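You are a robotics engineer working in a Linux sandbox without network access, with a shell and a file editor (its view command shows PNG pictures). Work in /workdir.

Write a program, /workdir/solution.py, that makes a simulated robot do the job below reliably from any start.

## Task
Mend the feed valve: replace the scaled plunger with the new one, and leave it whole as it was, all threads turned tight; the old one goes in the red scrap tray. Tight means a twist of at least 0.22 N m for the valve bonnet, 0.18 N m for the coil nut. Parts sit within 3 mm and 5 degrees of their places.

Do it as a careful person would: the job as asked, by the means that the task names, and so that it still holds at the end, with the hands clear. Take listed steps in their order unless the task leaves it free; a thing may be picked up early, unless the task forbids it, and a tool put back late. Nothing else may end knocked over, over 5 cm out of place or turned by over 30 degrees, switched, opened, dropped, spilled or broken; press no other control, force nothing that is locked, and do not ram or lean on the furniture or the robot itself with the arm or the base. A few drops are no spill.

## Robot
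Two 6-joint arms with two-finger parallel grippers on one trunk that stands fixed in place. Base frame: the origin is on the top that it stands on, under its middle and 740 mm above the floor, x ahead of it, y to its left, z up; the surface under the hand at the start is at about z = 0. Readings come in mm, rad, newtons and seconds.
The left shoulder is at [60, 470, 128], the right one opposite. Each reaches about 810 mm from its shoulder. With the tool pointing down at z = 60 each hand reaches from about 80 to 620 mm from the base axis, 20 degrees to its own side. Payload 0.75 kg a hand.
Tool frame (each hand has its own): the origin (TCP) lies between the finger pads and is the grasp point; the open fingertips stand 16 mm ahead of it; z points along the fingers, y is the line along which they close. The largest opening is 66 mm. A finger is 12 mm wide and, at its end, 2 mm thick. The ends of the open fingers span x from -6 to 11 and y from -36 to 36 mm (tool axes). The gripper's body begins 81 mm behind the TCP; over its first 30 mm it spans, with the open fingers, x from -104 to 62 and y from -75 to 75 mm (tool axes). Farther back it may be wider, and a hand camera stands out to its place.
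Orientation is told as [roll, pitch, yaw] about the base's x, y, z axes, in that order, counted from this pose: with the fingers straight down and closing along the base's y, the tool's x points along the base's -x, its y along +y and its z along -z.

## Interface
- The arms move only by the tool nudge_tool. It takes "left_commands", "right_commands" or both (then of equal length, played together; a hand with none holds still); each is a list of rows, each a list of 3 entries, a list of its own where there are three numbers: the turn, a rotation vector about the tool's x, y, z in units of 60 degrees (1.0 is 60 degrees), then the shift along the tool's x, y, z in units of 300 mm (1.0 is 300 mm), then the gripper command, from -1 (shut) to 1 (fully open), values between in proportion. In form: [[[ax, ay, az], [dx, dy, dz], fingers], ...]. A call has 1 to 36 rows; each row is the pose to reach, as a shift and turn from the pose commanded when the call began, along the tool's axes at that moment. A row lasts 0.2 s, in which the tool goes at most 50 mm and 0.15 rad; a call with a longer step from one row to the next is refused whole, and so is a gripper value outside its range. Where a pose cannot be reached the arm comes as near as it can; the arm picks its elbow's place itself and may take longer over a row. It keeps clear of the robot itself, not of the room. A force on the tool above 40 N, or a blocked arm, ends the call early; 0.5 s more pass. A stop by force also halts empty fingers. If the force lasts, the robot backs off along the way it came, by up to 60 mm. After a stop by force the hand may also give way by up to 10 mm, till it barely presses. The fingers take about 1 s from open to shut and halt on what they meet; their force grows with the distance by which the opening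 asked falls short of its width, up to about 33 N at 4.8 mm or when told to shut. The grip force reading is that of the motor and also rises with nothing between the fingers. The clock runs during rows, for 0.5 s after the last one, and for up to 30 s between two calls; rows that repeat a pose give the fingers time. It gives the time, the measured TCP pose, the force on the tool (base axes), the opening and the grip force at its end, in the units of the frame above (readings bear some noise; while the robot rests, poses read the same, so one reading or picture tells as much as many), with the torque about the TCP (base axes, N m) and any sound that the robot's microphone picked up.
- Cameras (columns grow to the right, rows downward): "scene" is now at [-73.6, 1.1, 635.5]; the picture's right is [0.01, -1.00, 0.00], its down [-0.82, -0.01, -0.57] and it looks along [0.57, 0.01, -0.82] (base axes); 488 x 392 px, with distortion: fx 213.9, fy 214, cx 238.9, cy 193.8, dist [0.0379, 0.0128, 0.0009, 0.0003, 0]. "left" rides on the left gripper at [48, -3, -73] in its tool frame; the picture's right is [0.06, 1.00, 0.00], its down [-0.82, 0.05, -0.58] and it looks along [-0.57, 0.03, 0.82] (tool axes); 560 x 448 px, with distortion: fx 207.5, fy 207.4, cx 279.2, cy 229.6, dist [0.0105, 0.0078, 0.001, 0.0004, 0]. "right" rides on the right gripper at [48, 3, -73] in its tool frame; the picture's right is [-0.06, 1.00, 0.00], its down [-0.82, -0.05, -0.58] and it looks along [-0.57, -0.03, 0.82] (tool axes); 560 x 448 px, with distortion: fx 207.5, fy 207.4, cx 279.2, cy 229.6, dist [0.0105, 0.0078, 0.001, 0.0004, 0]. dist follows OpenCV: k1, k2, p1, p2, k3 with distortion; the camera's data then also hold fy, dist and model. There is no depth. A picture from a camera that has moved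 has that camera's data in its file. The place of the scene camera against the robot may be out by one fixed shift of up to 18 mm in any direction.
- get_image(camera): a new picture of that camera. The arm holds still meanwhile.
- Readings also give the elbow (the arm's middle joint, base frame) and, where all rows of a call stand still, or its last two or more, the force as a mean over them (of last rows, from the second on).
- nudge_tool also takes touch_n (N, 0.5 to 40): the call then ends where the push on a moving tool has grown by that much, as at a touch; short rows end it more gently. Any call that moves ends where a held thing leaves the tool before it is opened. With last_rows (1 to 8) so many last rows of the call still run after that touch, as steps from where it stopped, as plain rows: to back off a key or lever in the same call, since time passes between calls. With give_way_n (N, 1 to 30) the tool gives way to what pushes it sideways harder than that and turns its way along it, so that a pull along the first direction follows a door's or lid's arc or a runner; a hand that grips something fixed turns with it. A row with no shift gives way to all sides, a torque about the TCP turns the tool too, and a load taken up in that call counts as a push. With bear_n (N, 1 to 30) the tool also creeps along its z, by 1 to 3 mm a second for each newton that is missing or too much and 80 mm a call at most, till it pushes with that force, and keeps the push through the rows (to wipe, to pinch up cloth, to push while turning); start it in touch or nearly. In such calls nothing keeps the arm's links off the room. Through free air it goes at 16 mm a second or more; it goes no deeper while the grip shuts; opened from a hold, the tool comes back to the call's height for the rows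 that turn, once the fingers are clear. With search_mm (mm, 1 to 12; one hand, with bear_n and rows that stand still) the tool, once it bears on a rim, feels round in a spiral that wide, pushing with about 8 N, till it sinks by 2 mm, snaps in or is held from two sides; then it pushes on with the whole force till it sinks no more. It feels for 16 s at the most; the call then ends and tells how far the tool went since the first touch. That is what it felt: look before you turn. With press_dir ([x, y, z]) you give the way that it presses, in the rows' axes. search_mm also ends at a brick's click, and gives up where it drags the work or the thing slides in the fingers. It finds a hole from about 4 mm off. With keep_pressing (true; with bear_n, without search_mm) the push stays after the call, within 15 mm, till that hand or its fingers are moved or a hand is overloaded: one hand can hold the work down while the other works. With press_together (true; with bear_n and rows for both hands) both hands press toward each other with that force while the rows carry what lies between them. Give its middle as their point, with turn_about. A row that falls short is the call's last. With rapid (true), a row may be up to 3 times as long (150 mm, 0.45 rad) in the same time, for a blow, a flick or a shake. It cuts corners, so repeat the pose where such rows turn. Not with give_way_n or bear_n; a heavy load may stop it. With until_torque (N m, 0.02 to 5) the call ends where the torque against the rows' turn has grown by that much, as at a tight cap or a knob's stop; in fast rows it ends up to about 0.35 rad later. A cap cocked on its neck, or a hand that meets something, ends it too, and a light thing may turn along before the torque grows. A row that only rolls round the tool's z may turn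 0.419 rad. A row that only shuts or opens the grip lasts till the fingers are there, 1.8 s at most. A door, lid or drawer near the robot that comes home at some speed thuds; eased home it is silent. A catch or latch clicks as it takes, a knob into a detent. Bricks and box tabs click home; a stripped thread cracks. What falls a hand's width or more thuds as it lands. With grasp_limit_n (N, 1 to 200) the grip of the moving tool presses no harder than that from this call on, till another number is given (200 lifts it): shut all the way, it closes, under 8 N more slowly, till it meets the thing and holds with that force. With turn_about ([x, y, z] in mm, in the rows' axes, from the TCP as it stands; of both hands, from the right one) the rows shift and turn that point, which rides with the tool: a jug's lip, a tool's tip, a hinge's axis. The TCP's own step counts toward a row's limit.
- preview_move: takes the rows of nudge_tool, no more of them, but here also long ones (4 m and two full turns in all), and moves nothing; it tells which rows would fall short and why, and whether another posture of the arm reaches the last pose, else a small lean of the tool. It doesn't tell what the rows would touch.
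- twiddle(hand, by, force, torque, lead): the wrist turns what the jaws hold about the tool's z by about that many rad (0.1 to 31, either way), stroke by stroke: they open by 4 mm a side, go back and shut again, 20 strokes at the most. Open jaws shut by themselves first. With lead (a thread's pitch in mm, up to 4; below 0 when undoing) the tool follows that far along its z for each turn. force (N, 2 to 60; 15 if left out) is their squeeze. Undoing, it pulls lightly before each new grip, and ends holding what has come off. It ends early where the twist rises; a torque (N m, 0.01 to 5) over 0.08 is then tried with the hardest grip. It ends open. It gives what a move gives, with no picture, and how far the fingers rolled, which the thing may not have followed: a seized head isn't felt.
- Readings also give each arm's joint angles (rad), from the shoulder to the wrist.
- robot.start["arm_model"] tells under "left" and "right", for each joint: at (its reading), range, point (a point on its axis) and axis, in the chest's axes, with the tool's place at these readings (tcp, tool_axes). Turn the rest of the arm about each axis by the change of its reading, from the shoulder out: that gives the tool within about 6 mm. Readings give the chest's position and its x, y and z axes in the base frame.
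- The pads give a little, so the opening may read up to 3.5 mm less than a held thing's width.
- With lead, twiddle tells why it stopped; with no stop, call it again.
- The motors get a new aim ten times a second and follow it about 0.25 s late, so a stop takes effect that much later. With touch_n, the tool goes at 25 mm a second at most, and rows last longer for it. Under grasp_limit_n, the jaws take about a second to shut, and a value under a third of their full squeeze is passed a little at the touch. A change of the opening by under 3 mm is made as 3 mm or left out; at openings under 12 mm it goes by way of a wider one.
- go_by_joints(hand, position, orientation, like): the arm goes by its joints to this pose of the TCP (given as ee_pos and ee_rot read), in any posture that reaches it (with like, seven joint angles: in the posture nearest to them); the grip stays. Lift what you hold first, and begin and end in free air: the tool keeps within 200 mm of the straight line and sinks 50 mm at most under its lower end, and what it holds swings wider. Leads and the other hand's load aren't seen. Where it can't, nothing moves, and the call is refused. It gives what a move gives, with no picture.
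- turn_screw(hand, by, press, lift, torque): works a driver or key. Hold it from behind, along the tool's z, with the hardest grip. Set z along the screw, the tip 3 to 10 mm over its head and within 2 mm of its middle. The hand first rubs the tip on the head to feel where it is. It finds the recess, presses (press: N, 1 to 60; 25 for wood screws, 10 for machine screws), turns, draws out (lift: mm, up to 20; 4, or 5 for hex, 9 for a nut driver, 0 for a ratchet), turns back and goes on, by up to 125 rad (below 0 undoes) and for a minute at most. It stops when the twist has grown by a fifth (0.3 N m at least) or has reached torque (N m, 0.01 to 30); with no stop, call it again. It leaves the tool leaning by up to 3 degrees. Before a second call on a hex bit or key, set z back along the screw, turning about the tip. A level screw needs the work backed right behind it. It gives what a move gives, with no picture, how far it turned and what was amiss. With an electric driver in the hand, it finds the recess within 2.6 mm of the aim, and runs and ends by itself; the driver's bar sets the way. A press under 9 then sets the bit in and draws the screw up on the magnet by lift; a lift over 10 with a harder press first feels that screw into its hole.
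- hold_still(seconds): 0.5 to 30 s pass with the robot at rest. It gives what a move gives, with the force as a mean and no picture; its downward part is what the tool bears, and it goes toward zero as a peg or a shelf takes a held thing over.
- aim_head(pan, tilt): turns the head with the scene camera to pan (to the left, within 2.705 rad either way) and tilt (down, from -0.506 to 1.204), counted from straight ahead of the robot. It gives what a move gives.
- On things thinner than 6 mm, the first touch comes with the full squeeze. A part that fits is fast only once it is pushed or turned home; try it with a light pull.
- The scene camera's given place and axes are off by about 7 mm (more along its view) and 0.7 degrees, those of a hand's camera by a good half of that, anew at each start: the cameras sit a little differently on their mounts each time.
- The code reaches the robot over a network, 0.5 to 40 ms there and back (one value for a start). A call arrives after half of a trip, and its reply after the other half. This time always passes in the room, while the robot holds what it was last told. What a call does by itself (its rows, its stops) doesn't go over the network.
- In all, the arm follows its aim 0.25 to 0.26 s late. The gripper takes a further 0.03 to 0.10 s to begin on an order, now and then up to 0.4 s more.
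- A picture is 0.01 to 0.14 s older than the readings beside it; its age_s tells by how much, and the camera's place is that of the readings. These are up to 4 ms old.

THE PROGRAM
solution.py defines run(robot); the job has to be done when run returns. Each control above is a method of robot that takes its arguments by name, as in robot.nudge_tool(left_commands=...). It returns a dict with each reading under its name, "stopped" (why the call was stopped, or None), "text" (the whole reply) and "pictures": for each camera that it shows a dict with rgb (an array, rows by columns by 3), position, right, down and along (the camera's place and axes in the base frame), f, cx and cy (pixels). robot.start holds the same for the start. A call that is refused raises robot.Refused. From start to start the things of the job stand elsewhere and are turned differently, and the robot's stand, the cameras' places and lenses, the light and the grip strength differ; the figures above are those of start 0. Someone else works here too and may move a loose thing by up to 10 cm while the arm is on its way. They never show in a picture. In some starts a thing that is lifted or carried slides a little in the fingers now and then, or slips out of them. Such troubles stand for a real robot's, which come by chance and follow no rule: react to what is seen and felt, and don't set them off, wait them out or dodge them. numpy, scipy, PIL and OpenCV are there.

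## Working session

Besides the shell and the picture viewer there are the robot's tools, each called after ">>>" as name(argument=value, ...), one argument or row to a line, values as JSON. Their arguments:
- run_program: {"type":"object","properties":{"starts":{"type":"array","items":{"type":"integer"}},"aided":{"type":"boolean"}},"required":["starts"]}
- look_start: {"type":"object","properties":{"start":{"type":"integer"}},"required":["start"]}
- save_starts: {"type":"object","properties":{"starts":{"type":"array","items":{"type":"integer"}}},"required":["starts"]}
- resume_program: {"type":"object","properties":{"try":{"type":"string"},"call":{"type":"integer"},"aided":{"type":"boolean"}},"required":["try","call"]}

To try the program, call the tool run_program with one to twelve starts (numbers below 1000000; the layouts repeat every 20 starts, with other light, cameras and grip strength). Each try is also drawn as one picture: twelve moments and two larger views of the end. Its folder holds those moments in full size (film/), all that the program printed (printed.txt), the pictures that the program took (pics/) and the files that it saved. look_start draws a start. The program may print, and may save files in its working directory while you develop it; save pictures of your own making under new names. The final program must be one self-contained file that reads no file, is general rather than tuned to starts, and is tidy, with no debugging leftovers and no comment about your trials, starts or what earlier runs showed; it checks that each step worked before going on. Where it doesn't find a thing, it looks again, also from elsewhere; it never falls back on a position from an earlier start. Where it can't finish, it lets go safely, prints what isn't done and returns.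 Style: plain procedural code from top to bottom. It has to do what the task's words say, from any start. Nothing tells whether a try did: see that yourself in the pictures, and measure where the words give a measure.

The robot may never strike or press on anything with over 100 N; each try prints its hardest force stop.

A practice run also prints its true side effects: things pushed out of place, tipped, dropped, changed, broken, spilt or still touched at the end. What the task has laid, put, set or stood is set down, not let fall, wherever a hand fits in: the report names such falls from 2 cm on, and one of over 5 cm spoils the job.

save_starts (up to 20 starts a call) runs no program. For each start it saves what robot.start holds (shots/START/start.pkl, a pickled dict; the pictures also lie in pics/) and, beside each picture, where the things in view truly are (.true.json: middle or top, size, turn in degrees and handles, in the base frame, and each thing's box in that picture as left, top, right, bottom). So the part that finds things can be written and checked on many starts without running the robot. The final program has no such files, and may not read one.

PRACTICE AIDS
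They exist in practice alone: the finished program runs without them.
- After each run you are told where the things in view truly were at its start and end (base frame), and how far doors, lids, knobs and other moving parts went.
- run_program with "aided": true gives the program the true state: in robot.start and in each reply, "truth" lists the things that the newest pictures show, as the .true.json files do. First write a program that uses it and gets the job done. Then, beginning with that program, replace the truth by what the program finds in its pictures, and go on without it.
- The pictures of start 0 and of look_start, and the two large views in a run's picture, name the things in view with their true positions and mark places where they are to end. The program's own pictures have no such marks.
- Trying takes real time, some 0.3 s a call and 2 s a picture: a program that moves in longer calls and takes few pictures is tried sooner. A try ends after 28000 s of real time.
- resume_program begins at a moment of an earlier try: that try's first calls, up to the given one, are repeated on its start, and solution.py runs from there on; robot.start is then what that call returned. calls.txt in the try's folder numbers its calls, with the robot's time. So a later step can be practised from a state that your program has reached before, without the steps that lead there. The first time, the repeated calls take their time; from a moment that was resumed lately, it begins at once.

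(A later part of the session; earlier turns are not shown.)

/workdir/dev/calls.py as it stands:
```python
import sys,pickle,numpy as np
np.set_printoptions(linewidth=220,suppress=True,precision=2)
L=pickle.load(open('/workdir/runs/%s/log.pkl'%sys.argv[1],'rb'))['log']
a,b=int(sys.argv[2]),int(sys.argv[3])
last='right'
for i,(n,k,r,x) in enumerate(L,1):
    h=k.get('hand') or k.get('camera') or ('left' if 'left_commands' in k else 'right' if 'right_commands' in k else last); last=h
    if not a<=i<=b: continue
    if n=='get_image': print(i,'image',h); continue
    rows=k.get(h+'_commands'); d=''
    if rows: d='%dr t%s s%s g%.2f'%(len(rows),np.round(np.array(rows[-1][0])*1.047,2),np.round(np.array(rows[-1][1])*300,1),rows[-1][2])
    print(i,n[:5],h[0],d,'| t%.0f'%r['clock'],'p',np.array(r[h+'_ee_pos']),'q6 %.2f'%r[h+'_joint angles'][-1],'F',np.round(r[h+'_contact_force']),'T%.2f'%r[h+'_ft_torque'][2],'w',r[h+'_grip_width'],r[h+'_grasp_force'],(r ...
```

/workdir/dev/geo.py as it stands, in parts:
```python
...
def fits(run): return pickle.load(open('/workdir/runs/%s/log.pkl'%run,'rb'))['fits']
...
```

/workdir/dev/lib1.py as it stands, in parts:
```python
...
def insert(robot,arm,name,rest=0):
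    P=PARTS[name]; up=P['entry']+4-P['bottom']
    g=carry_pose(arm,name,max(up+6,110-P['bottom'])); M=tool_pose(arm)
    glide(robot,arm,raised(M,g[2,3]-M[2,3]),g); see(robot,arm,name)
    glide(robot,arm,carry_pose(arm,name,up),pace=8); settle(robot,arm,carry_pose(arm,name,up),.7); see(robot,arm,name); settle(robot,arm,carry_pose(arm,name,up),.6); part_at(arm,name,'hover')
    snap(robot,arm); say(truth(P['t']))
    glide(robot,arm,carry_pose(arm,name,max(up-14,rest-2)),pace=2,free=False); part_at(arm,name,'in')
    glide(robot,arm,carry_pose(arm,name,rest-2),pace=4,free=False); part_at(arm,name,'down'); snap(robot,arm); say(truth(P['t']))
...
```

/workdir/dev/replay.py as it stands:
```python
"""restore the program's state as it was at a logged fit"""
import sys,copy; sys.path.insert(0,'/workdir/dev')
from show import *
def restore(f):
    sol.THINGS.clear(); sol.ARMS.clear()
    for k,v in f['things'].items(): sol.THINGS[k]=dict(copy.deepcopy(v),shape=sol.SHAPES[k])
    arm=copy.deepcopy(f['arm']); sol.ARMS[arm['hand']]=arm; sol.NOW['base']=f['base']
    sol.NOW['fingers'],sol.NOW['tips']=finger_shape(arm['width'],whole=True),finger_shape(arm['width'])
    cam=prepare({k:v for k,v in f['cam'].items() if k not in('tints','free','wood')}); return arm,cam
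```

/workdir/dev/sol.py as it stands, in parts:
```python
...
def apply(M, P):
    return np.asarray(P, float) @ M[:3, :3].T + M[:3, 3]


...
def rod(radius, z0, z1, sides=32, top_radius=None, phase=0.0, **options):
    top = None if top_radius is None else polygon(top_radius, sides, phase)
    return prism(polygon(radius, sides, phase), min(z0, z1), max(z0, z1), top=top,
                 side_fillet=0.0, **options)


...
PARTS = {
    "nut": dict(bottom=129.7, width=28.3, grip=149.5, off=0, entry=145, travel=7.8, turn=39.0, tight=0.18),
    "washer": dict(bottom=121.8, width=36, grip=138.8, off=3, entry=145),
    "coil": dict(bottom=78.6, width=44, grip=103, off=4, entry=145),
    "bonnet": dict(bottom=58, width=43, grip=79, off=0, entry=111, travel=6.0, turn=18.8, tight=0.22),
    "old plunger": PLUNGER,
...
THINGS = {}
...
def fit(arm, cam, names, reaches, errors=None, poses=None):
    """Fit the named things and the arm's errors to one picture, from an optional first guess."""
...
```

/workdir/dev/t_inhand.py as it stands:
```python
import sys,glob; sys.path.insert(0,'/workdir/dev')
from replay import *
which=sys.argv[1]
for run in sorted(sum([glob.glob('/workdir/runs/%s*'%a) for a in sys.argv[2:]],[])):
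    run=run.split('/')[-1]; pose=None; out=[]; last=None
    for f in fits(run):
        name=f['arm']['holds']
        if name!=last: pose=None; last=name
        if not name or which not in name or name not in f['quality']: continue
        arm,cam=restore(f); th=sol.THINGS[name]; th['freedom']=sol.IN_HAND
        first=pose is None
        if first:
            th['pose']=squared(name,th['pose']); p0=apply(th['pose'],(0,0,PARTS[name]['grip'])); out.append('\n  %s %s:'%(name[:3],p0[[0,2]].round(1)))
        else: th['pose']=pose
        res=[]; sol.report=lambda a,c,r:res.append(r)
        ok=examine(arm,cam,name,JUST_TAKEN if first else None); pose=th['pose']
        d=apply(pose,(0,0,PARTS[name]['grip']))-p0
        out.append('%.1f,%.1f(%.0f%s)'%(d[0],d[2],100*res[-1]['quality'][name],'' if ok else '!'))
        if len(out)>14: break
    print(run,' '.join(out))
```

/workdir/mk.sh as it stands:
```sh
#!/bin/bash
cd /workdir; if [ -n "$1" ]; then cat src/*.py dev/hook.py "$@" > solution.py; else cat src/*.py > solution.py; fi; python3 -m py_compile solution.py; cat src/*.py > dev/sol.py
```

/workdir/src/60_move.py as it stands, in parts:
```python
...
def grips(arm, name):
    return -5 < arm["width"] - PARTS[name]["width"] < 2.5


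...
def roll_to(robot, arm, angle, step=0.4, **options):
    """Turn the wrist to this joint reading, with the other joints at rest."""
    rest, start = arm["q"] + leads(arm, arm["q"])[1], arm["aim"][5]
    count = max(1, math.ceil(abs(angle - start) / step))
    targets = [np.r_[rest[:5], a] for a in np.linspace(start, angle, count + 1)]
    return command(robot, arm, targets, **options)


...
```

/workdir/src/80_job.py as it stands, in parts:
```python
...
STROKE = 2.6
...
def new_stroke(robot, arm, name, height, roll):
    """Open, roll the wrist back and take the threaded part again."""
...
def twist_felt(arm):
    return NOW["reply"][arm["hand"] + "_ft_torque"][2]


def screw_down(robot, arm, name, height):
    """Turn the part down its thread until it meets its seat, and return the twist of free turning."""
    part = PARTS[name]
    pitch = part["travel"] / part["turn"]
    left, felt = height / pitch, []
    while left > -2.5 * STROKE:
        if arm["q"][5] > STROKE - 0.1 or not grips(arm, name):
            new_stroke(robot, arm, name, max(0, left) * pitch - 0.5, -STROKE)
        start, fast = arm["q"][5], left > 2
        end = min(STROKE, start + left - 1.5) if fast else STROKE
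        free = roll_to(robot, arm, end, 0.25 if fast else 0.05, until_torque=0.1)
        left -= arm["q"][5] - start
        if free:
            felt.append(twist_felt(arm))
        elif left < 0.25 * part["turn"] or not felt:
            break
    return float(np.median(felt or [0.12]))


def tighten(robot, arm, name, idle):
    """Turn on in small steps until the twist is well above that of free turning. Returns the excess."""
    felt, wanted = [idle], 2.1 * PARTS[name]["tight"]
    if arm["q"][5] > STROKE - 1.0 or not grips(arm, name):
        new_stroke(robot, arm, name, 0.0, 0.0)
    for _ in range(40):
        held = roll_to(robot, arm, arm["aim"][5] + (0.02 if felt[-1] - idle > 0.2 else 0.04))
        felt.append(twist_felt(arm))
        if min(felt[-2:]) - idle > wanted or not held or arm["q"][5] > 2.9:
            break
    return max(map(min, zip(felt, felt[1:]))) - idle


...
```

View /workdir/runs/029_start5/film.png

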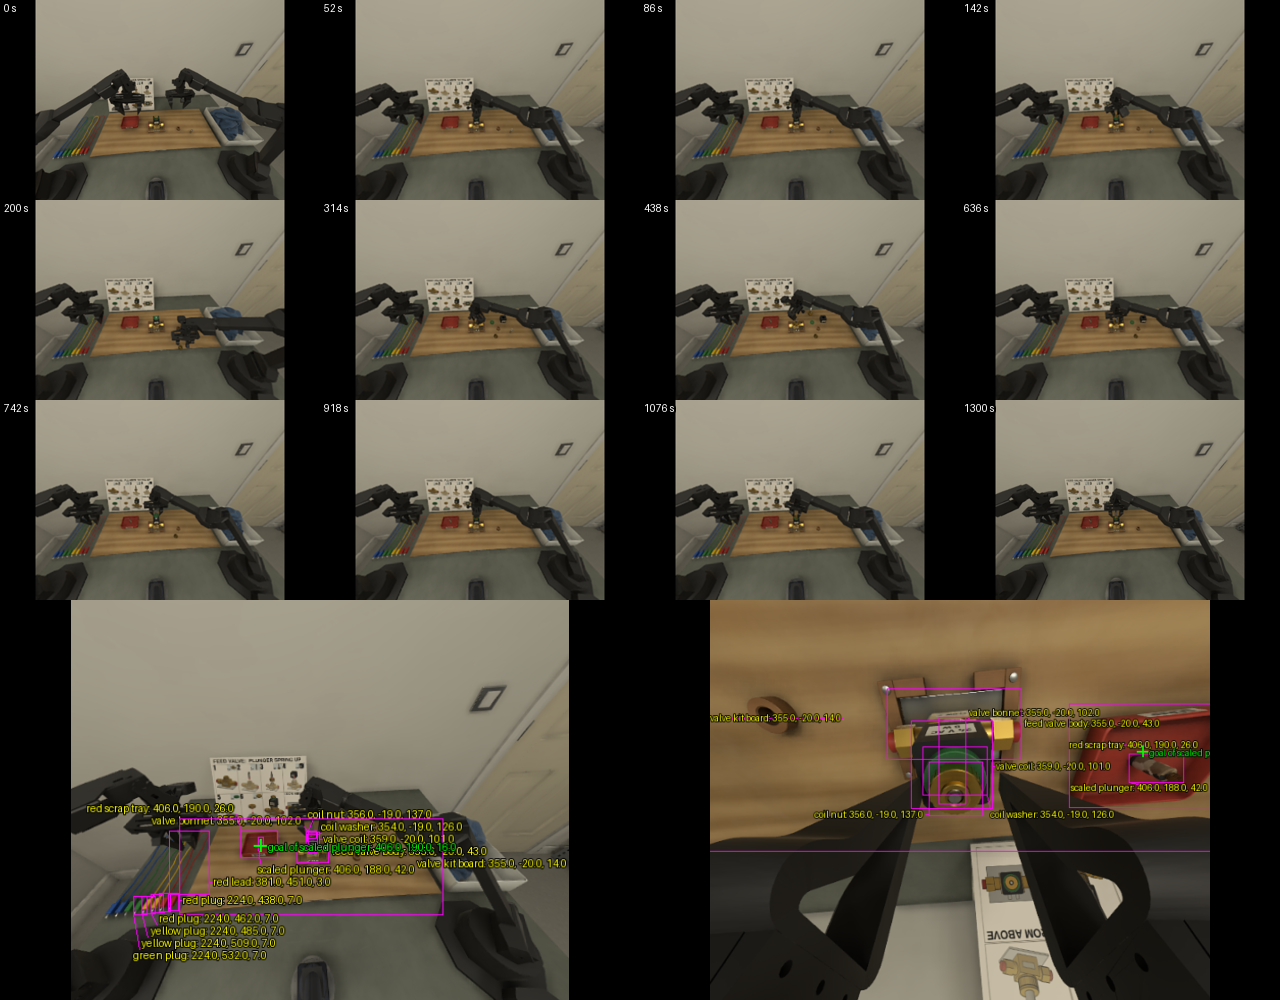

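```bash
cd /workdir && cat dev/show.py; ls runs/029_start5/pics | head -50 | tr '\n' ' '; sed -n 60,80p runs/029_start5/trace.txt | cut -c1-170; sed -n 246,290p runs/029_start5/trace.txt | cut -c1-170; python3 dev/calls.py 029_start5 86 94; python3 dev/calls.py 029_start5 104 109;  python3 dev/calls.py 029_start5 300 312
```

```text
import sys; sys.path.insert(0,'/workdir/dev')
from geo import *
def show(f,name=None,half=70,scale=4):
    names=[k for k in f['quality'] if k!='tips']
    name=name or names[-1]
    shp=lambda k: SHAPES[k]
    M=f['view'][name]; z=PARTS[name]['grip']-15 if name in PARTS else 60
    c=project(f['cam'],apply(M,(0,0,z)))
    x0,y0=int(c[0]-half),int(c[1]-half)
    im=Image.fromarray(f['cam']['rgb']).crop((x0,y0,x0+2*half,y0+2*half)).resize((int(2*half*scale),)*2,Image.BICUBIC); raw=im.copy(); d=ImageDraw.Draw(im)
    for k,D in f['dots'].items():
        for u,v,m,w in D:
            x,y=(u-x0+.5)*scale,(v-y0+.5)*scale
            col=(0,255,0) if abs(m)<.8 and w>.5 else (255,255,0) if abs(m)<.8 else (255,0,0)
            if k!=name: col=tuple(c//2+(60 if i==2 else 0) for i,c in enumerate(col))
            d.ellipse((x-1,y-1,x+1,y+1),fill=col)
    im=im.rotate(180); ImageDraw.Draw(im).text((3,3),'%d %s %.2f'%(f['n'],name,f['quality'].get(name,0)),fill=(255,255,0)); return im,raw.rotate(180)
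if __name__=='__main__':
    import argparse
    a=argparse.ArgumentParser();a.add_argument('run');a.add_argument('n',nargs='+',type=int);a.add_argument('--half',type=int,default=60);a.add_argument('-s',type=float,default=4);a.add_argument('--raw',action='store_true');a.add_argument('-c',type=int,default=3);a.add_argument('--name')
    a=a.parse_args(); F=fits(a.run); ims=[]
    for n in a.n:
        f=[f for f in F if f['n']==n][-1]; im,raw=show(f,a.name,a.half,a.s); ims+= [im,raw] if a.raw else [im]
    sheet(ims,a.c)
000_left.json 000_left.png 000_right.json 000_right.png 000_scene.json 000_scene.png 005_left.json 005_left.png 007_left.json 007_left.png 010_left.json 010_left.png 012_left.json 012_left.png 015_left.json 015_left.png 019_right.json 019_right.png 021_right.json 021_right.png 024_right.json 024_right.png 026_right.json 026_right.png 029_right.json 029_right.png 032_right.json 032_right.png 035_right.json 035_right.png 104_right.json 104_right.png 111_right.json 111_right.png 114_right.json 114_right.png 121_right.json 121_right.png 125_right.json 125_right.png 127_right.json 127_right.png 131_right.json 131_right.png 138_right.json 138_right.png 142_right.json 142_right.png 144_right.json 144_right.png [117] inspect r nut = False boa 0.96 nut 0.49 at [-166.1 -149.    12. ] tilt [-0.  0.]
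[119] spot r nut = False boa 0.86 nut 0.50 at [-166.1 -149.    12. ] tilt [-0.  0.]
[119] > search r nut
[121] take_bearings r = True boa 0.93 bod 1.00
[121] spot r nut = True boa 0.93 bod 1.00 nut 0.60 at [-164.6 -149.9   12. ] tilt [-0. -0.]
[123] spot r nut = False boa 0.88 nut 0.42 at [-164.6 -149.9   12. ] tilt [-0. -0.]
[123] > search r nut
[125] take_bearings r = True boa 0.92 bod 0.97
[125] spot r nut = True boa 0.92 bod 0.97 nut 0.60 at [-164.9 -150.3   12. ] tilt [-0. -0.]
[127] spot r nut = True boa 0.94 nut 0.54 at [-166.5 -149.5   12. ] tilt [-0.  0.]
[129] inspect r nut = True boa 1.00 nut 0.51 at [-167.3 -149.1   12. ] tilt [-0.  0.]
[138] settle r = None [ 0.1  0.8 -0.2]
[140] inspect r+nut nut = True boa 1.00 nut 0.54 at [-167.1 -149.5   12.1] tilt [0. 0.] inhand [-0.5 -0.1 -0.6]
[140] take_hold r nut = True 26.1
[140] > park r+nut
[142] is_bare r+nut = True [ -90 -135]
[142] > set_down r+nut
[144] inspect r+nut nut = True boa 0.87 nut 0.53 at [ -90.1 -134.6   26. ] tilt [0.  0.3] inhand [-0.5 -0.1 -0.8]
[148] > take_off r washer
[151] inspect r washer = True boa 0.76 bod 0.80 bon 0.97 coi 0.97 was 0.96 at [ -0.1  -0.1 122.9] tilt [-0. -0.]
[151] check_on_valve r washer = 0.0 
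[554] > pick_up r nut
[557] spot r nut = True boa 0.95 nut 0.69 at [ -90.  -136.6   12. ] tilt [-0.  0.]
[559] inspect r nut = False boa 1.00 nut 0.47 at [ -90.  -136.6   12. ] tilt [-0.  0.]
[561] spot r nut = True boa 0.95 nut 0.67 at [ -89.9 -136.8   12. ] tilt [-0. -0.]
[563] inspect r nut = True boa 1.00 nut 0.55 at [ -90.2 -136.    12. ] tilt [-0. -0.]
[564] settle r = None [ 0.6 -0.3  0.5]
[566] inspect r+nut nut = True boa 1.00 nut 0.71 at [ -89.3 -136.2    8.3] tilt [0.  0.1] inhand [-1.7 -0.1  3. ]
[566] take_hold r nut = True 26.1
[566] > install r+nut
[566] > put_on r+nut
[568] inspect r+nut nut = True boa 0.89 bod 0.96 bon 0.86 coi 0.96 nut 0.78 at [ -90.5 -137.3  154.8] tilt [0.2 0.1] inhand [-1.7 -0.1  3.5]
[570] inspect r+nut nut = True boa 0.78 bod 0.88 coi 0.99 was 0.97 nut 0.73 at [  0.4  -0.6 155.3] tilt [0.2 0.3] inhand [-1.8 -0.2  3.7]
[572] settle r+nut = None [-0.9 -0.3  1. ]
[573] inspect r+nut nut = True boa 0.77 bod 0.87 coi 1.00 was 0.97 nut 0.68 at [  1.1  -0.  148.6] tilt [0.1 0.3] inhand [-1.8 -0.2  3.9]
[576] settle r+nut = None [ 0.4  0.  -0.7]
[578] lower_in r+nut = True at [  0.3  -0.4 138.8] tilt [-0.3 -0.4] inhand [-1.8 -0.2  3.9]
[579] inspect r+nut nut = True boa 0.82 bod 0.88 coi 1.00 was 1.00 nut 0.74 at [ -0.1  -0.  138.7] tilt [-0.3 -0.5] inhand [-1.9 -0.2  3.8]
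[579] > screw_on r+nut
[585] settle r = None [ 1.2 -0.1  0.9]
[587] > withdraw r
[592] inspect r nut = True boa 0.78 bod 0.86 coi 0.97 was 0.92 nut 0.53 at [ -0.    0.2 134.7] tilt [-0.  0.]
[592] check_on_valve r nut = 4.96549899407168 
[592] settle r = None [-0.7  0.6 -1.7]
[594] inspect r nut = False boa 0.86 bod 0.86 coi 0.99 was 1.00 nut 0.44 at [ -0.    0.2 134.7] tilt [-0.  0.]
[595] settle r = None [ 0.6 -0.  -0. ]
[598] settle r = None [-0.   0.1  0.1]
[603] settle r = None [ 0.4 -0.1 -1.3]
[605] > withdraw r
[610] inspect r nut = False boa 0.82 bod 0.86 coi 0.96 was 0.16 nut 0.49 at [  0.1  -0.2 136. ] tilt [0. 0.]
[610] > withdraw r
[613] inspect r nut = True boa 0.83 bod 0.88 bon 0.58 coi 1.00 was 0.15 nut 0.89 at [  0.9  -0.1 125.6] tilt [-0. -0.]
[613] check_on_valve r nut = 0.0 
[614] settle r = None [-0.1 -0.1  1.2]
[616] inspect r nut = True boa 0.85 bod 0.85 bon 0.90 coi 0.99 was 0.13 nut 0.52 at [  0.8  -0.1 129.6] tilt [-0. -0.]
[617] settle r = None [0.7 0.4 0.2]
[618] settle r = None [ 0.2 -0.5 -0.7]
[628] settle r = None [-0.4 -0.6  0. ]
[636] settle r = None [0.3 0.4 0.8]
[642] settle r = None [0.7 0.7 1.4]
[647] settle r = None [-0.4  0.  -0.9]
[652] settle r = None [0.9 0.6 1.3]
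[659] settle r = None [-0.5 -0.  -1.8]
[667] settle r = None [ 0.1  0.3 -0.2]
[671] screw_down r nut = 0.07 
[674] settle r = None [0.7 0.3 1.4]
86 nudge r 2r t[ 0.02  0.01 -0.  ] s[ 0.4 -0.8  7.6] g0.28 | t151 p [355.7 -17.7 154.9] q6 1.01 F [4. 5. 1.] T-0.09 w 42.4 0.0 
87 nudge r 2r t[0. 0. 0.] s[0 0 0] g-1.00 | t153 p [356.  -17.5 154.9] q6 1.01 F [6. 8. 3.] T-0.08 w 26.8 32.9 
88 image right
89 nudge r 7r t[-0.01  0.   -0.01] s[-1.1  2.7 -9.1] g-1.00 | t155 p [356.3 -16.1 167.2] q6 1.00 F [ -9. -13.  -6.] T-0.05 w 26.8 33.0 
90 nudge r 5r t[ 0. -0. -0.] s[ -1.2  -1.  -16.2] g-1.00 | t156 p [356.8 -15.8 182.5] q6 0.99 F [-3. -4. -1.] T-0.02 w 26.8 33.6 
91 image right
92 nudge r 9r t[-0.01  0.   -0.02] s[  91.9 -137.     4.9] g-1.00 | t159 p [ 285.  -130.   175.4] q6 0.99 F [-2. -4. -1.] T0.01 w 0.0 26.2 stopped in row 6 (right hand): the held thing left the tool;
93 go_by r  | t160 p [ 285.3 -129.9  175.4] q6 0.99 F [2. 4. 0.] T0.04 w 0.0 25.9 
94 nudge r 2r t[0. 0. 0.] s[0 0 0] g0.46 | t161 p [ 285.1 -129.6  175.5] q6 0.99 F [ 1.  1. -1.] T-0.02 w 47.8 0.1 
104 nudge r 2r t[-0. -0.  0.] s[-3.8 -1.7 -3.4] g0.46 | t174 p [ 192.2 -167.4   31.4] q6 1.19 F [-2. -3. -3.] T-0.08 w 47.8 0.0 
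105 nudge r 2r t[0. 0. 0.] s[0 0 0] g-1.00 | t175 p [ 193.2 -167.2   31.9] q6 1.18 F [-0. -3.  0.] T0.04 w 26.3 33.0 
106 image right
107 nudge r 14r t[ 0.02 -0.    0.02] s[ -82.8    9.1 -142.8] g-1.00 | t178 p [ 195.7 -167.9  142.5] q6 1.17 F [0. 1. 0.] T-0.01 w 0.0 24.3 stopped in row 5 (right hand): the held thing left the tool;
108 go_by r  | t179 p [ 195.9 -167.3  142.3] q6 1.17 F [1. 3. 0.] T-0.03 w 0.0 24.3 
109 nudge r 2r t[0. 0. 0.] s[0 0 0] g0.46 | t180 p [ 195.9 -167.7  142.4] q6 1.17 F [ 1.  1. -0.] T0.00 w 48.4 0.0 
300 nudge r 7r t[ 0.02  0.02 -0.02] s[ 2.6  0.  28.8] g-1.00 | t463 p [356.8 -18.4  92.8] q6 0.97 F [1. 2. 0.] T-0.03 w 41.2 32.9 
301 nudge r 7r t[ 0.   -0.   -0.01] s[ 0.5  0.1 12.3] g-1.00 | t465 p [356.2 -18.5  84.5] q6 0.96 F [-1. -1.  7.] T-0.19 w 41.2 32.9 
302 image right
303 nudge r 8r t[-0.02  0.01  1.65] s[ -0.8   1.1 -12.1] g-1.00 | t467 p [356.2 -18.4  84.5] q6 1.01 F [-2. -5. -2.] T-0.11 w 41.2 32.6 stopped in row 3 (right hand): the torque grew by the amount
304 go_by r  | t467 p [356.2 -18.4  84.5] q6 1.00 F [ 2.  2. -1.] T-0.04 w 41.2 32.7 
305 nudge r 2r t[ 0.   -0.    0.04] s[ 0. -0.  0.] g-1.00 | t468 p [356.2 -18.4  84.5] q6 1.04 F [ 3.  5. -0.] T0.11 w 41.2 33.1 
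306 nudge r 2r t[ 0.   -0.    0.04] s[ 0. -0. -0.] g-1.00 | t469 p [356.2 -18.4  84.5] q6 1.07 F [ 1.  1. -3.] T0.11 w 41.2 33.6 
307 nudge r 2r t[ 0.   -0.    0.04] s[-0.4 -0.2 -0. ] g-1.00 | t470 p [356.3 -18.4  84.5] q6 1.12 F [-3. -5. -5.] T0.15 w 41.2 32.9 
308 nudge r 2r t[ 0.   -0.    0.04] s[ 0. -0. -0.] g-1.00 | t471 p [356.3 -18.4  84.5] q6 1.15 F [-4. -5. -5.] T0.14 w 41.2 32.9 
309 nudge r 2r t[ 0.   -0.    0.04] s[ 0. -0. -0.] g-1.00 | t472 p [356.3 -18.4  84.5] q6 1.19 F [ 1.  1. -3.] T0.12 w 41.2 33.0 
310 nudge r 2r t[ 0.   -0.    0.04] s[ 0. -0. -0.] g-1.00 | t473 p [356.3 -18.4  84.5] q6 1.23 F [-3. -6. -4.] T0.12 w 41.2 33.5 
311 nudge r 2r t[0.   0.   0.04] s[ 0.1 -0.1  1.1] g-1.00 | t474 p [356.3 -18.4  84.5] q6 1.27 F [2. 4. 0.] T0.10 w 41.2 33.2 
312 nudge r 2r t[ 0.   -0.    0.04] s[ 0. -0. -0.] g-1.00 | t475 p [356.3 -18.4  84.5] q6 1.32 F [-2. -2. -2.] T0.14 w 41.2 33.4 
```

```bash
cd /workdir && python3 dev/show.py 029_start5 91 100 102 117 129 559 573 579 592 --raw -c 6 -s 2.6 --half 42
```

```text
(no output)
```

View /tmp/m.png

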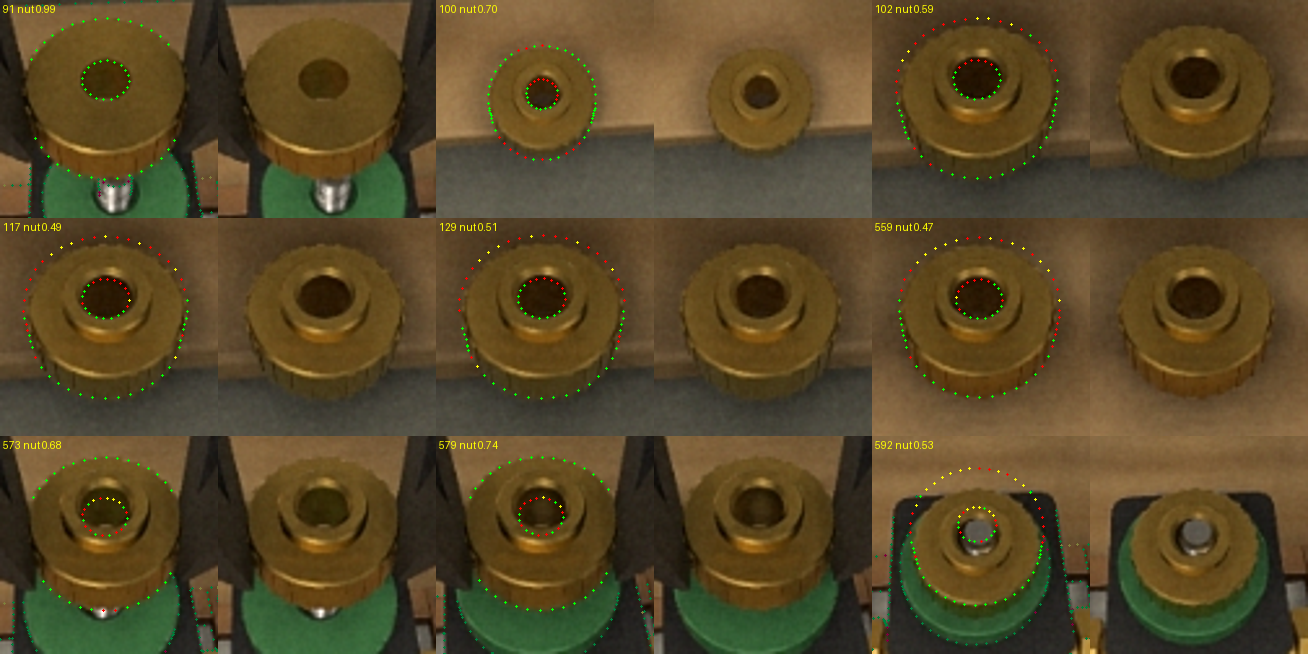

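```bash
cd /workdir && sed -n 173,192p runs/029_start5/trace.txt | cut -c1-150; python3 dev/calls.py 029_start5 348 362 | cut -c1-200;  python3 dev/calls.py 029_start5 408 447 | awk '{print $1,$2,$4,$(NF-5),$(NF-4),$(NF-3),$0}' | sed -E 's/^([0-9]+) .*q6 (-?[0-9.]+) .*T(-?[0-9.]+) w.*/\1:\2,\3/' | cut -c1-22| tr '\n' ' '; echo; grep -n "find_again" runs/027_start9/trace.txt; grep STOP runs/027_start9/printed.txt; cat dev/slides.py
```

```text
[302] > screw_on r+bonnet
[304] screw_down r bonnet = 0.12 
[344] tighten r bonnet = 0.020000000000000018 
[347] inspect r bonnet = True boa 0.74 bod 0.87 bon 0.65 at [-0.  -0.3 58.5] tilt [-0. -0.]
[347] check_on_valve r bonnet = 0.0 
[350] settle r = None [-0.2 -1.  -1.7]
[356] settle r = None [-0.2 -0.9 -0.8]
[360] screw_down r bonnet = 0.13 
[364] settle r = None [ 0.1 -0.5  0.2]
[405] tighten r bonnet = 0.0 
[408] inspect r bonnet = True boa 0.71 bod 0.86 bon 0.80 at [ 0.  -0.2 59.2] tilt [-0.  0.]
[408] check_on_valve r bonnet = 0.0 
[411] settle r = None [-0.6  0.1  0.1]
[416] screw_down r bonnet = 0.12 
[423] settle r = None [-0.7  0.2  0.3]
[445] tighten r bonnet = 0.47 
[448] inspect r bonnet = True boa 0.83 bod 0.81 bon 0.88 at [-0.1 -0.1 58.4] tilt [-0.  0.]
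[448] check_on_valve r bonnet = 0.0 
[448] > withdraw r
[449] > pick_up r coil
348 nudge r 2r t[0. 0. 0.] s[0 0 0] g0.73 | t509 p [357.5 -17.5  83.8] q6 1.03 F [ 1.  2. -2.] T-0.07 w 57.2 0.1 
349 nudge r 11r t[-0.    0.    2.66] s[-0.4  0.2  1.2] g0.73 | t511 p [358.1 -17.1  83.3] q6 -2.59 F [ 2.  3. -1.] T-0.07 w 57.2 0.0 
350 nudge r 4r t[-0.   -0.02  0.01] s[ 0.4  2.1 10.7] g0.73 | t513 p [357.1 -17.6  79.8] q6 -2.60 F [-5. -7. -1.] T0.02 w 57.2 0.0 
351 nudge r 2r t[0. 0. 0.] s[0 0 0] g-1.00 | t514 p [357.1 -18.3  79.5] q6 -2.60 F [ -8. -10.   0.] T0.04 w 41.2 32.8 
352 nudge r 36r t[0.02 0.   1.74] s[-1.8 -2.5 -7.2] g-1.00 | t523 p [357.2 -18.5  79. ] q6 -0.86 F [-1. -0. -1.] T0.14 w 41.2 33.1 
353 nudge r 36r t[ 0.  -0.   1.8] s[ 0.1 -0.  -0. ] g-1.00 | t530 p [356.6 -18.6  78.4] q6 0.94 F [-2. -4. -6.] T0.18 w 41.2 32.8 
354 nudge r 33r t[ 0.   -0.    1.65] s[ 0. -0. -0.] g-1.00 | t538 p [356.8 -18.6  77.8] q6 2.59 F [-3. -6. -8.] T0.15 w 41.2 32.9 
355 nudge r 2r t[0. 0. 0.] s[0 0 0] g0.73 | t539 p [356.7 -18.7  78. ] q6 2.59 F [-1. -1. -1.] T0.08 w 57.2 0.1 
356 nudge r 14r t[-0.   -0.    1.08] s[-0.6  0.2  1.5] g0.73 | t542 p [356.9 -17.7  78.5] q6 -2.58 F [ 4.  5. -0.] T-0.11 w 57.2 0.1 
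357 nudge r 2r t[0. 0. 0.] s[0 0 0] g-1.00 | t543 p [356.8 -18.2  78.5] q6 -2.60 F [ 6. 10.  1.] T-0.01 w 41.5 32.2 
358 nudge r 36r t[0.   0.   1.75] s[ 0.4 -0.2 -0. ] g-1.00 | t553 p [357.  -18.5  78.3] q6 -0.86 F [3. 2. 0.] T0.12 w 41.5 33.0 
359 nudge r 36r t[ 0.  -0.   1.8] s[ 0.1 -0.  -0. ] g-1.00 | t561 p [356.7 -18.5  77.9] q6 0.94 F [-4. -7. -1.] T0.14 w 41.3 32.1 
360 nudge r 33r t[ 0.   -0.    1.65] s[ 0. -0. -0.] g-1.00 | t568 p [356.8 -18.1  77.1] q6 2.59 F [-3. -6. -0.] T0.11 w 41.3 32.1 
361 nudge r 2r t[0. 0. 0.] s[0 0 0] g0.73 | t569 p [356.8 -18.   77.2] q6 2.59 F [-1. -3. -3.] T0.08 w 57.5 0.2 
362 nudge r 8r t[ 0.   0.  -2.6] s[ 0.3 -0.5  1.1] g0.73 | t572 p [357.4 -17.4  77.5] q6 0.01 F [ 2.  4. -0.] T-0.08 w 57.5 0.2 

43:[93] > find_again r+nut nut
  [92] STOPPED stopped in row 6 (right hand): the held thing left the tool; the commanded pose is now the measured one
import sys,re,glob,numpy as np
for d in sorted(sum([glob.glob('/workdir/runs/%s*'%a) for a in sys.argv[1:]],[])):
    try: T=open(d+'/trace.txt').read().split('\n')
    except: continue
    prev=None; out=[]
    for l in T:
        if 'take_hold' in l: prev=None
        m=re.match(r'\[(\d+)\] inspect (\S)\+(.*?) \3 = (\w+).*inhand \[(.*?)\]',l)
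        if m:
            v=np.array(m[5].split(),float)
            if m[4]=='False': out.append('%s %s FAIL'%(m[1],m[3]))
            elif prev is not None and abs(v-prev).max()>1.8: out.append('%s %s %s'%(m[1],m[3],np.round(v-prev,1)))
            prev=v
    print(d.split('/')[-1],'; '.join(out))awk: cmd. line:1: (FILENAME=- FNR=1) fatal: attempt to access field -2
```

```bash
cd /workdir && python3 - <<'E'
import pickle,glob,re,numpy as np
for run in sorted(glob.glob('runs/027*')):
    L=pickle.load(open(run+'/log.pkl','rb'))['log']
    T=open(run+'/trace.txt').read()
    a=re.findall(r'\[(\d+)\] screw_down (\w) (\w+) = ([\d.]+)',T); b=re.findall(r'\[(\d+)\] tighten',T)
    for (i,h,n,idle),j in zip(a,b):
        h='left' if h=='l' else 'right'; i=int(i); j=int(j)
        q0=L[i-1][2][h+'_joint angles'][-1]
        print(run[9:],n[:3],idle[:4],' '.join('%.0f:%.0f'%(100*abs(L[k][2][h+'_joint angles'][-1]-q0),100*L[k][2][h+'_ft_torque'][2]) for k in range(i-2,j))[:200])
E
```

```text
start10 bon 0.11 0:-26 0:-1 2:31 6:31 10:34 12:40 14:39 16:47 18:47 20:43 22:51 24:48 26:51 28:50 30:49 32:53 34:48 36:51 38:45 40:45 42:40 44:42 47:36 48:32 51:27 56:21 59:31 62:62 63:67
start10 nut 0.11 0:-22 0:-4 3:30 7:29 11:31 15:32 17:33 19:35 21:33 23:37 25:36 27:34 28:30 32:35 34:32 37:29 41:24 45:26 49:18 53:15 56:20 60:36 62:42 64:37 66:42 68:46 70:43 72:47 74:46 76:45 78:52 80:50
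start18 bon 0.12 0:-33 0:1 0:3 220:-8 220:11 220:9 218:40 215:41 213:45 211:42 209:43 208:50 205:47 203:52 202:51 199:49 198:54 195:47 193:54 192:68 190:72
start18 nut 0.12 0:-34 0:-2 3:38 5:40 7:42 8:43 11:47 13:39 15:46 16:40 19:45 20:44 23:49 24:45 27:47 28:48 30:48 33:53 34:47 37:49 38:51 40:49 42:47 45:46 46:45 49:46 51:44 54:32 57:16 62:15 65:21 69:25 73:34 75:38 7
start3 bon 0.15 0:-14 0:2 2:31 6:37 8:36 10:34 14:44 16:40 18:47 20:46 21:51 24:50 26:53 27:55 30:49 32:54 34:51 36:61 36:83 39:78
start3 nut 0.14 0:-16 0:-2 3:38 4:37 6:39 8:37 10:40 12:46 14:40 16:42 18:42 20:46 22:48 24:47 26:50 28:51 30:51 32:49 34:50 36:53 38:56
start4 bon 0.11 0:-12 0:7 0:-2 210:-5 211:4 211:5 208:38 206:40 204:40 202:44 200:43 198:43 196:47 194:44 192:48 190:48 188:49 186:50 184:50 183:72 181:68
start4 nut 0.1 0:-12 0:9 4:21 8:20 11:20 15:25 19:26 24:23 27:23 31:26 35:24 39:30 43:27 47:28 51:33 53:35 55:32 57:39 59:34 61:50 62:49
start9 bon 0.12 0:-32 0:-4 3:43 5:39 6:45 8:44 10:43 13:48 14:51 16:49 18:52 20:53 22:53 24:50 26:57 28:53 30:51 32:46 35:43 37:35 39:35 41:26 45:12 49:19 53:33 54:50 56:66 57:75
start9 nut 0.11 0:-15 0:3 2:38 4:35 7:35 9:36 11:43 13:39 15:43 16:41 18:44 20:44 22:47 24:47 26:48 28:49 30:51
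```

```bash
cd /workdir && python3 - <<'E'
p='src/80_job.py'; s=open(p).read()
a=s.index('def screw_down'); b=s.index('def tighten')
s=s[:a]+'''def binds(robot, arm, idle):
    """Whether the twist stays above that of free turning over a few small steps."""
    felt = []
    for _ in range(5):
        roll_to(robot, arm, arm["aim"][5] + 0.03)
        felt.append(twist_felt(arm))
    return np.median(felt) > idle + 0.07


def screw_down(robot, arm, name, height):
    """Turn the part down its thread until it meets its seat, and return the twist of free turning."""
    part = PARTS[name]
    pitch = part["travel"] / part["turn"]
    left, felt = height / pitch, [0.12]
    for _ in range(24):
        if arm["q"][5] > STROKE - 0.1 or not grips(arm, name):
            new_stroke(robot, arm, name, max(0, left) * pitch - 0.5, -STROKE)
        start, fast = arm["q"][5], left > 2
        end = min(STROKE, start + left - 1.5) if fast else STROKE
        if roll_to(robot, arm, end, 0.25 if fast else 0.05, until_torque=0.1):
            felt.append(twist_felt(arm))
        elif left - (arm["q"][5] - start) < 0.25 * part["turn"] and binds(robot, arm, np.median(felt)):
            break
        left -= arm["q"][5] - start
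        if left < -2.5 * STROKE:
            break
    return float(np.median(felt))


'''+s[b:]
s=s.replace('''        if min(felt[-2:]) - idle > wanted or not held or arm["q"][5] > 2.9:
            break
''','''        loose = len(felt) > 10 and max(felt) - idle < 0.1
        if min(felt[-2:]) - idle > wanted or loose or not held or arm["q"][5] > 2.9:
            break
''')
open(p,'w').write(s)
E
./mk.sh dev/full.py; timeout 300 python3 dev/t_inhand.py "old" 027 029
```

```text
027_start10 
  old [ 3.5 -0.2]: -0.5,-3.0(62) -0.6,-3.4(65) -0.6,-3.4(61)
027_start11 
  old [ 1.8 -0.5]: -1.5,-1.1(71) -1.5,-1.2(61) -1.6,-1.3(63)
027_start18 
  old [ 5.  -0.2]: 0.4,-2.6(52) 0.4,-2.5(50) 0.4,-2.7(40)
027_start3 
  old [ 3.4 -0.1]: -0.1,-0.0(46) -0.1,-0.1(46) -0.1,0.0(48)
027_start4 
  old [4.4 0.2]: -0.3,-0.2(48) -0.3,-1.3(50) -0.4,-1.9(46)
027_start5 
  old [ 4.  -0.4]: 0.0,0.0(50) 0.0,0.0(55) -1.3,-1.2(65)
027_start6 
  old [ 1.6 -4.1]: 0.5,0.0(53) 0.5,0.1(51) -0.7,-5.1(68)
027_start9 
  old [ 2.7 -0.2]: -0.1,-0.1(48) -0.1,-0.1(48) -1.4,-1.5(64)
029_start5 
  old [4.5 0.5]: 0.3,0.0(57) 0.2,0.0(55) 0.2,-0.0(62)
```

```bash
cd /workdir && grep "old plunger" runs/029_start5/trace.txt | cut -c1-150;  grep "inspect.*new plunger" runs/029_start5/trace.txt | cut -c1-150; N=$(grep "inspect.*plunger" runs/029_start5/trace.txt | sed -E 's/^\[([0-9]+)\].*/\1/' | head -9); python3 dev/show.py 029_start5 $N --raw -c 6 -s 2.2 --half 50
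```

```text
[239] > take_off l old plunger
[242] inspect l old plunger = True boa 0.77 bod 0.81 old 0.71 at [ 0.1  0.  58.5] tilt [ 0.2 -0.1]
[242] check_on_valve l old plunger = 0.0 
[245] inspect l old plunger = True boa 0.77 bod 0.80 old 0.75 at [ 0.   0.  58.6] tilt [ 0.2 -0.2]
[249] inspect l+old plunger old plunger = True boa 0.75 bod 0.78 old 0.57 at [ 0.7  0.2 58.6] tilt [ 0.1 -0.2] inhand [4.7 0.2 0.5]
[249] take_hold l old plunger = True 12.7
[252] inspect l+old plunger old plunger = True boa 0.82 bod 0.74 old 0.55 at [ 0.9 -0.7 89.8] tilt [-0.1  0.3] inhand [4.7 0.1 0.5]
[252] > scrap l+old plunger
[254] spot_tray l+old plunger = True [ 50.25 210.75]
[254] > set_down l+old plunger
[256] inspect l+old plunger old plunger = True boa 0.69 bod 0.09 old 0.62 at [ 50.  208.7  32.7] tilt [0.1 0.2] inhand [4.7 0.  0.5]
[266] inspect r new plunger = True boa 0.98 new 0.64 at [ -67.7 -252.1   12. ] tilt [0. 0.]
[268] inspect r+new plunger new plunger = True boa 1.00 new 0.59 at [ -68.2 -251.8   12.1] tilt [-0.  0.] inhand [ 4.1 -0.1 -1.2]
[270] inspect r+new plunger new plunger = True boa 1.00 new 0.75 at [ -68.1 -251.1  118.3] tilt [ 0. -0.] inhand [ 4.1 -0.2 -1.2]
[272] inspect r+new plunger new plunger = True boa 0.78 bod 0.85 new 0.66 at [ -0.8  -1.9 115.7] tilt [-0.1 -0. ] inhand [ 4.1 -0.3 -1.3]
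[276] inspect r+new plunger new plunger = True boa 0.77 bod 0.80 new 0.66 at [ 0.2 -0.3 77.8] tilt [0.1 0.5] inhand [ 4.1 -0.2 -1.3]
[279] inspect r+new plunger new plunger = True boa 0.72 bod 0.80 new 0.73 at [ 0.9  0.2 58.4] tilt [-0.2 -0.1] inhand [ 4.1 -0.2 -1.4]
[283] inspect r new plunger = True boa 0.81 bod 0.85 new 0.78 at [ 0.1 -0.2 58.5] tilt [ 0.4 -0.4]
```

View /tmp/m.png

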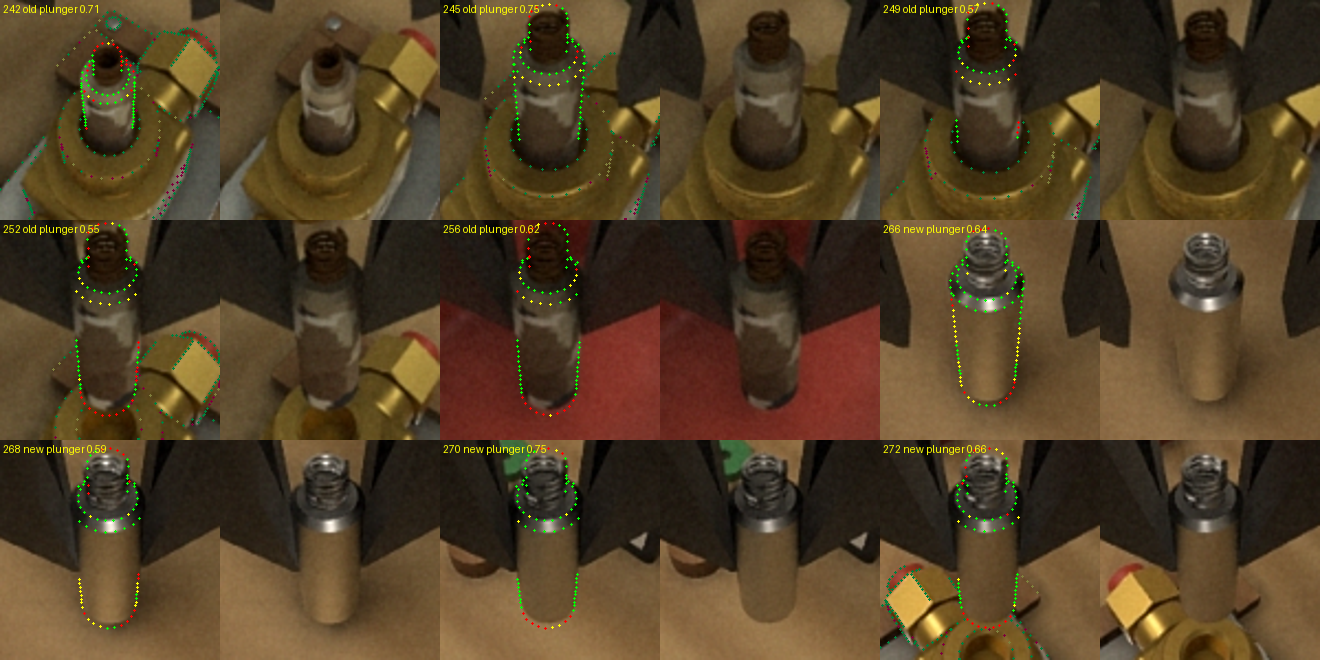

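```bash
cd /workdir && cat dev/replay.py dev/geo.py; cat > dev/t_pl.py <<'E'
import sys,glob; sys.path.insert(0,'/workdir/dev')
from replay import *
import itertools
D=[]
for run in sorted(glob.glob('/workdir/runs/02[79]*')):
    run=run.split('/')[-1]
    for f in fits(run):
        for name in ('old plunger','new plunger'):
            if name in f['quality'] and f['count'][name]>60 and f['view'][name][2,3]<330 and list(f['quality'])[-1]==name: D.append((f,name))
print(len(D))
def shape(r,h,sr,st):
    return [rod(6.9,58.5+h,100,24,creases='t'),rod(6.9,100,101.5,24,top_radius=5.5,edges='t',creases='t'),rod(sr,101.5,st,16,edges='tv'),rod(r,58.5,58.5+h+1e-3,24,top_radius=6.9,edges='b')]
D=D[::3]
for par in [(6.9,0.01,3.5,110.5),(5.5,1.5,3.5,110.5),(5.5,2.5,3.5,110.5),(4.5,3,3.5,110.5),(5.5,2.5,3.5,109.5),(5.5,2.5,3.5,108.5),(5.5,2.5,3.8,109.5),(5.5,3.5,3.5,109.5)]:
    Q={'old plunger':[],'new plunger':[]};Z={'old plunger':[],'new plunger':[]}
    for f,name in D:
        arm,cam=restore(f); th=sol.THINGS[name]; th['shape']=shape(*par)
        p0=apply(th['pose'],(0,0,99))
        r=fit(arm,cam,[name],(2,1.5,1,1),f['errors'],f['poses']); Q[name].append(r['quality'][name])
    print(par,{k:round(np.mean(v),3) for k,v in Q.items()},flush=True)
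E
timeout 500 python3 dev/t_pl.py
```

```text
"""restore the program's state as it was at a logged fit"""
import sys,copy; sys.path.insert(0,'/workdir/dev')
from show import *
def restore(f):
    sol.THINGS.clear(); sol.ARMS.clear()
    for k,v in f['things'].items(): sol.THINGS[k]=dict(copy.deepcopy(v),shape=sol.SHAPES[k])
    arm=copy.deepcopy(f['arm']); sol.ARMS[arm['hand']]=arm; sol.NOW['base']=f['base']
    sol.NOW['fingers'],sol.NOW['tips']=finger_shape(arm['width'],whole=True),finger_shape(arm['width'])
    cam=prepare({k:v for k,v in f['cam'].items() if k not in('tints','free','wood')}); return arm,cam
import sys,pickle; sys.path.insert(0,'/workdir/dev')
from sol import *
import sol
from PIL import Image,ImageDraw
np.set_printoptions(linewidth=200,suppress=True,precision=2)
def fits(run): return pickle.load(open('/workdir/runs/%s/log.pkl'%run,'rb'))['fits']
def get(run,n):
    f=[f for f in fits(run) if f['n']==n][-1]; f['cam']=prepare(f['cam']); return f
def draw(cam,items,centre=None,half=70,scale=5,occ=(),tag='',dots=None):
    """items: [(shape,M)]"""
    if centre is None: centre=project(cam,items[0][1][:3,3])
    x0,y0=int(centre[0]-half),int(centre[1]-half)
    im=Image.fromarray(cam['rgb']).crop((x0,y0,x0+2*half,y0+2*half)).resize((int(2*half*scale),)*2,Image.BICUBIC); d=ImageDraw.Draw(im)
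    for k,(sh,M) in enumerate(items):
        O=outline(cam,sh,M,[o for j,o in enumerate(items) if j!=k]+list(occ))
        for u,v in project(cam,apply(M,O[:,:3])):
            x,y=(u-x0+.5)*scale,(v-y0+.5)*scale; d.ellipse((x-1,y-1,x+1,y+1),fill=[(0,255,255),(255,0,255),(0,255,0),(255,255,0)][k%4])
    im=im.rotate(180); ImageDraw.Draw(im).text((3,3),tag,fill=(255,255,0)); return im
def sheet(ims,cols=3,out='/tmp/m.png'):
    w=max(i.width for i in ims);h=max(i.height for i in ims);cols=min(cols,len(ims))
    W=Image.new('RGB',(w*cols,h*((len(ims)+cols-1)//cols)))
    for k,i in enumerate(ims): W.paste(i,((k%cols)*w,(k//cols)*h))
    W.save(out)
def occl(f): return [(finger_shape(f['width'],True),f['view']['fingers'])]
def geofit(make,p,obs,sig=1.0,reaches=(2,1.5,1,1,1)):
    """make(p,i)->(shape,Mlocal); obs: [(cam,M,occ)]"""
    keys=list(p); x0=np.array([p[k] for k in keys],float); x=x0.copy()
    for reach in reaches:
        H=np.eye(len(x))/sig**2; g=H@(x-x0); q=[]
        for i,(cam,M,occ) in enumerate(obs):
            sh,L=make(dict(zip(keys,x)),i,None); O=outline(cam,sh,M@L,occ)
            if len(O)<5: continue
            t,n,w=match_edges(cam,M@L,O,reach); cnt=[s['cnt'] for s in sh]
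            def pts(x):
                sh,L=make(dict(zip(keys,x)),i,cnt); P=np.array([sh[int(o[9])]['E'][int(o[10]),:3]+o[6:9]*sh[int(o[9])]['E'][int(o[10]),12] for o in O])
                return ((project(cam,apply(M@L,P))-t)*n).sum(1)
            m=pts(x); J=np.array([(pts(x+0.05*e)-m)/0.05 for e in np.eye(len(x))]).T
            ww=w/(1+(m/(0.45*reach))**2)**2; H+=(J.T*ww)@J; g+=(J.T*ww)@m; q.append((w*(abs(m)<.8)).mean())
        x-=np.linalg.solve(H,g)
    print({k:'%.2f±%.2f'%(v,s) for k,v,s in zip(keys,x,np.sqrt(np.diag(inv(H))))},np.round(q,2)); return dict(zip(keys,x))
60
(6.9, 0.01, 3.5, 110.5) {'old plunger': np.float64(0.608), 'new plunger': np.float64(0.603)}
(5.5, 1.5, 3.5, 110.5) {'old plunger': np.float64(0.63), 'new plunger': np.float64(0.641)}
(5.5, 2.5, 3.5, 110.5) {'old plunger': np.float64(0.636), 'new plunger': np.float64(0.636)}
(4.5, 3, 3.5, 110.5) {'old plunger': np.float64(0.627), 'new plunger': np.float64(0.644)}
(5.5, 2.5, 3.5, 109.5) {'old plunger': np.float64(0.642), 'new plunger': np.float64(0.646)}
(5.5, 2.5, 3.5, 108.5) {'old plunger': np.float64(0.646), 'new plunger': np.float64(0.642)}
(5.5, 2.5, 3.8, 109.5) {'old plunger': np.float64(0.645), 'new plunger': np.float64(0.667)}
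(5.5, 3.5, 3.5, 109.5) {'old plunger': np.float64(0.634), 'new plunger': np.float64(0.65)}
```

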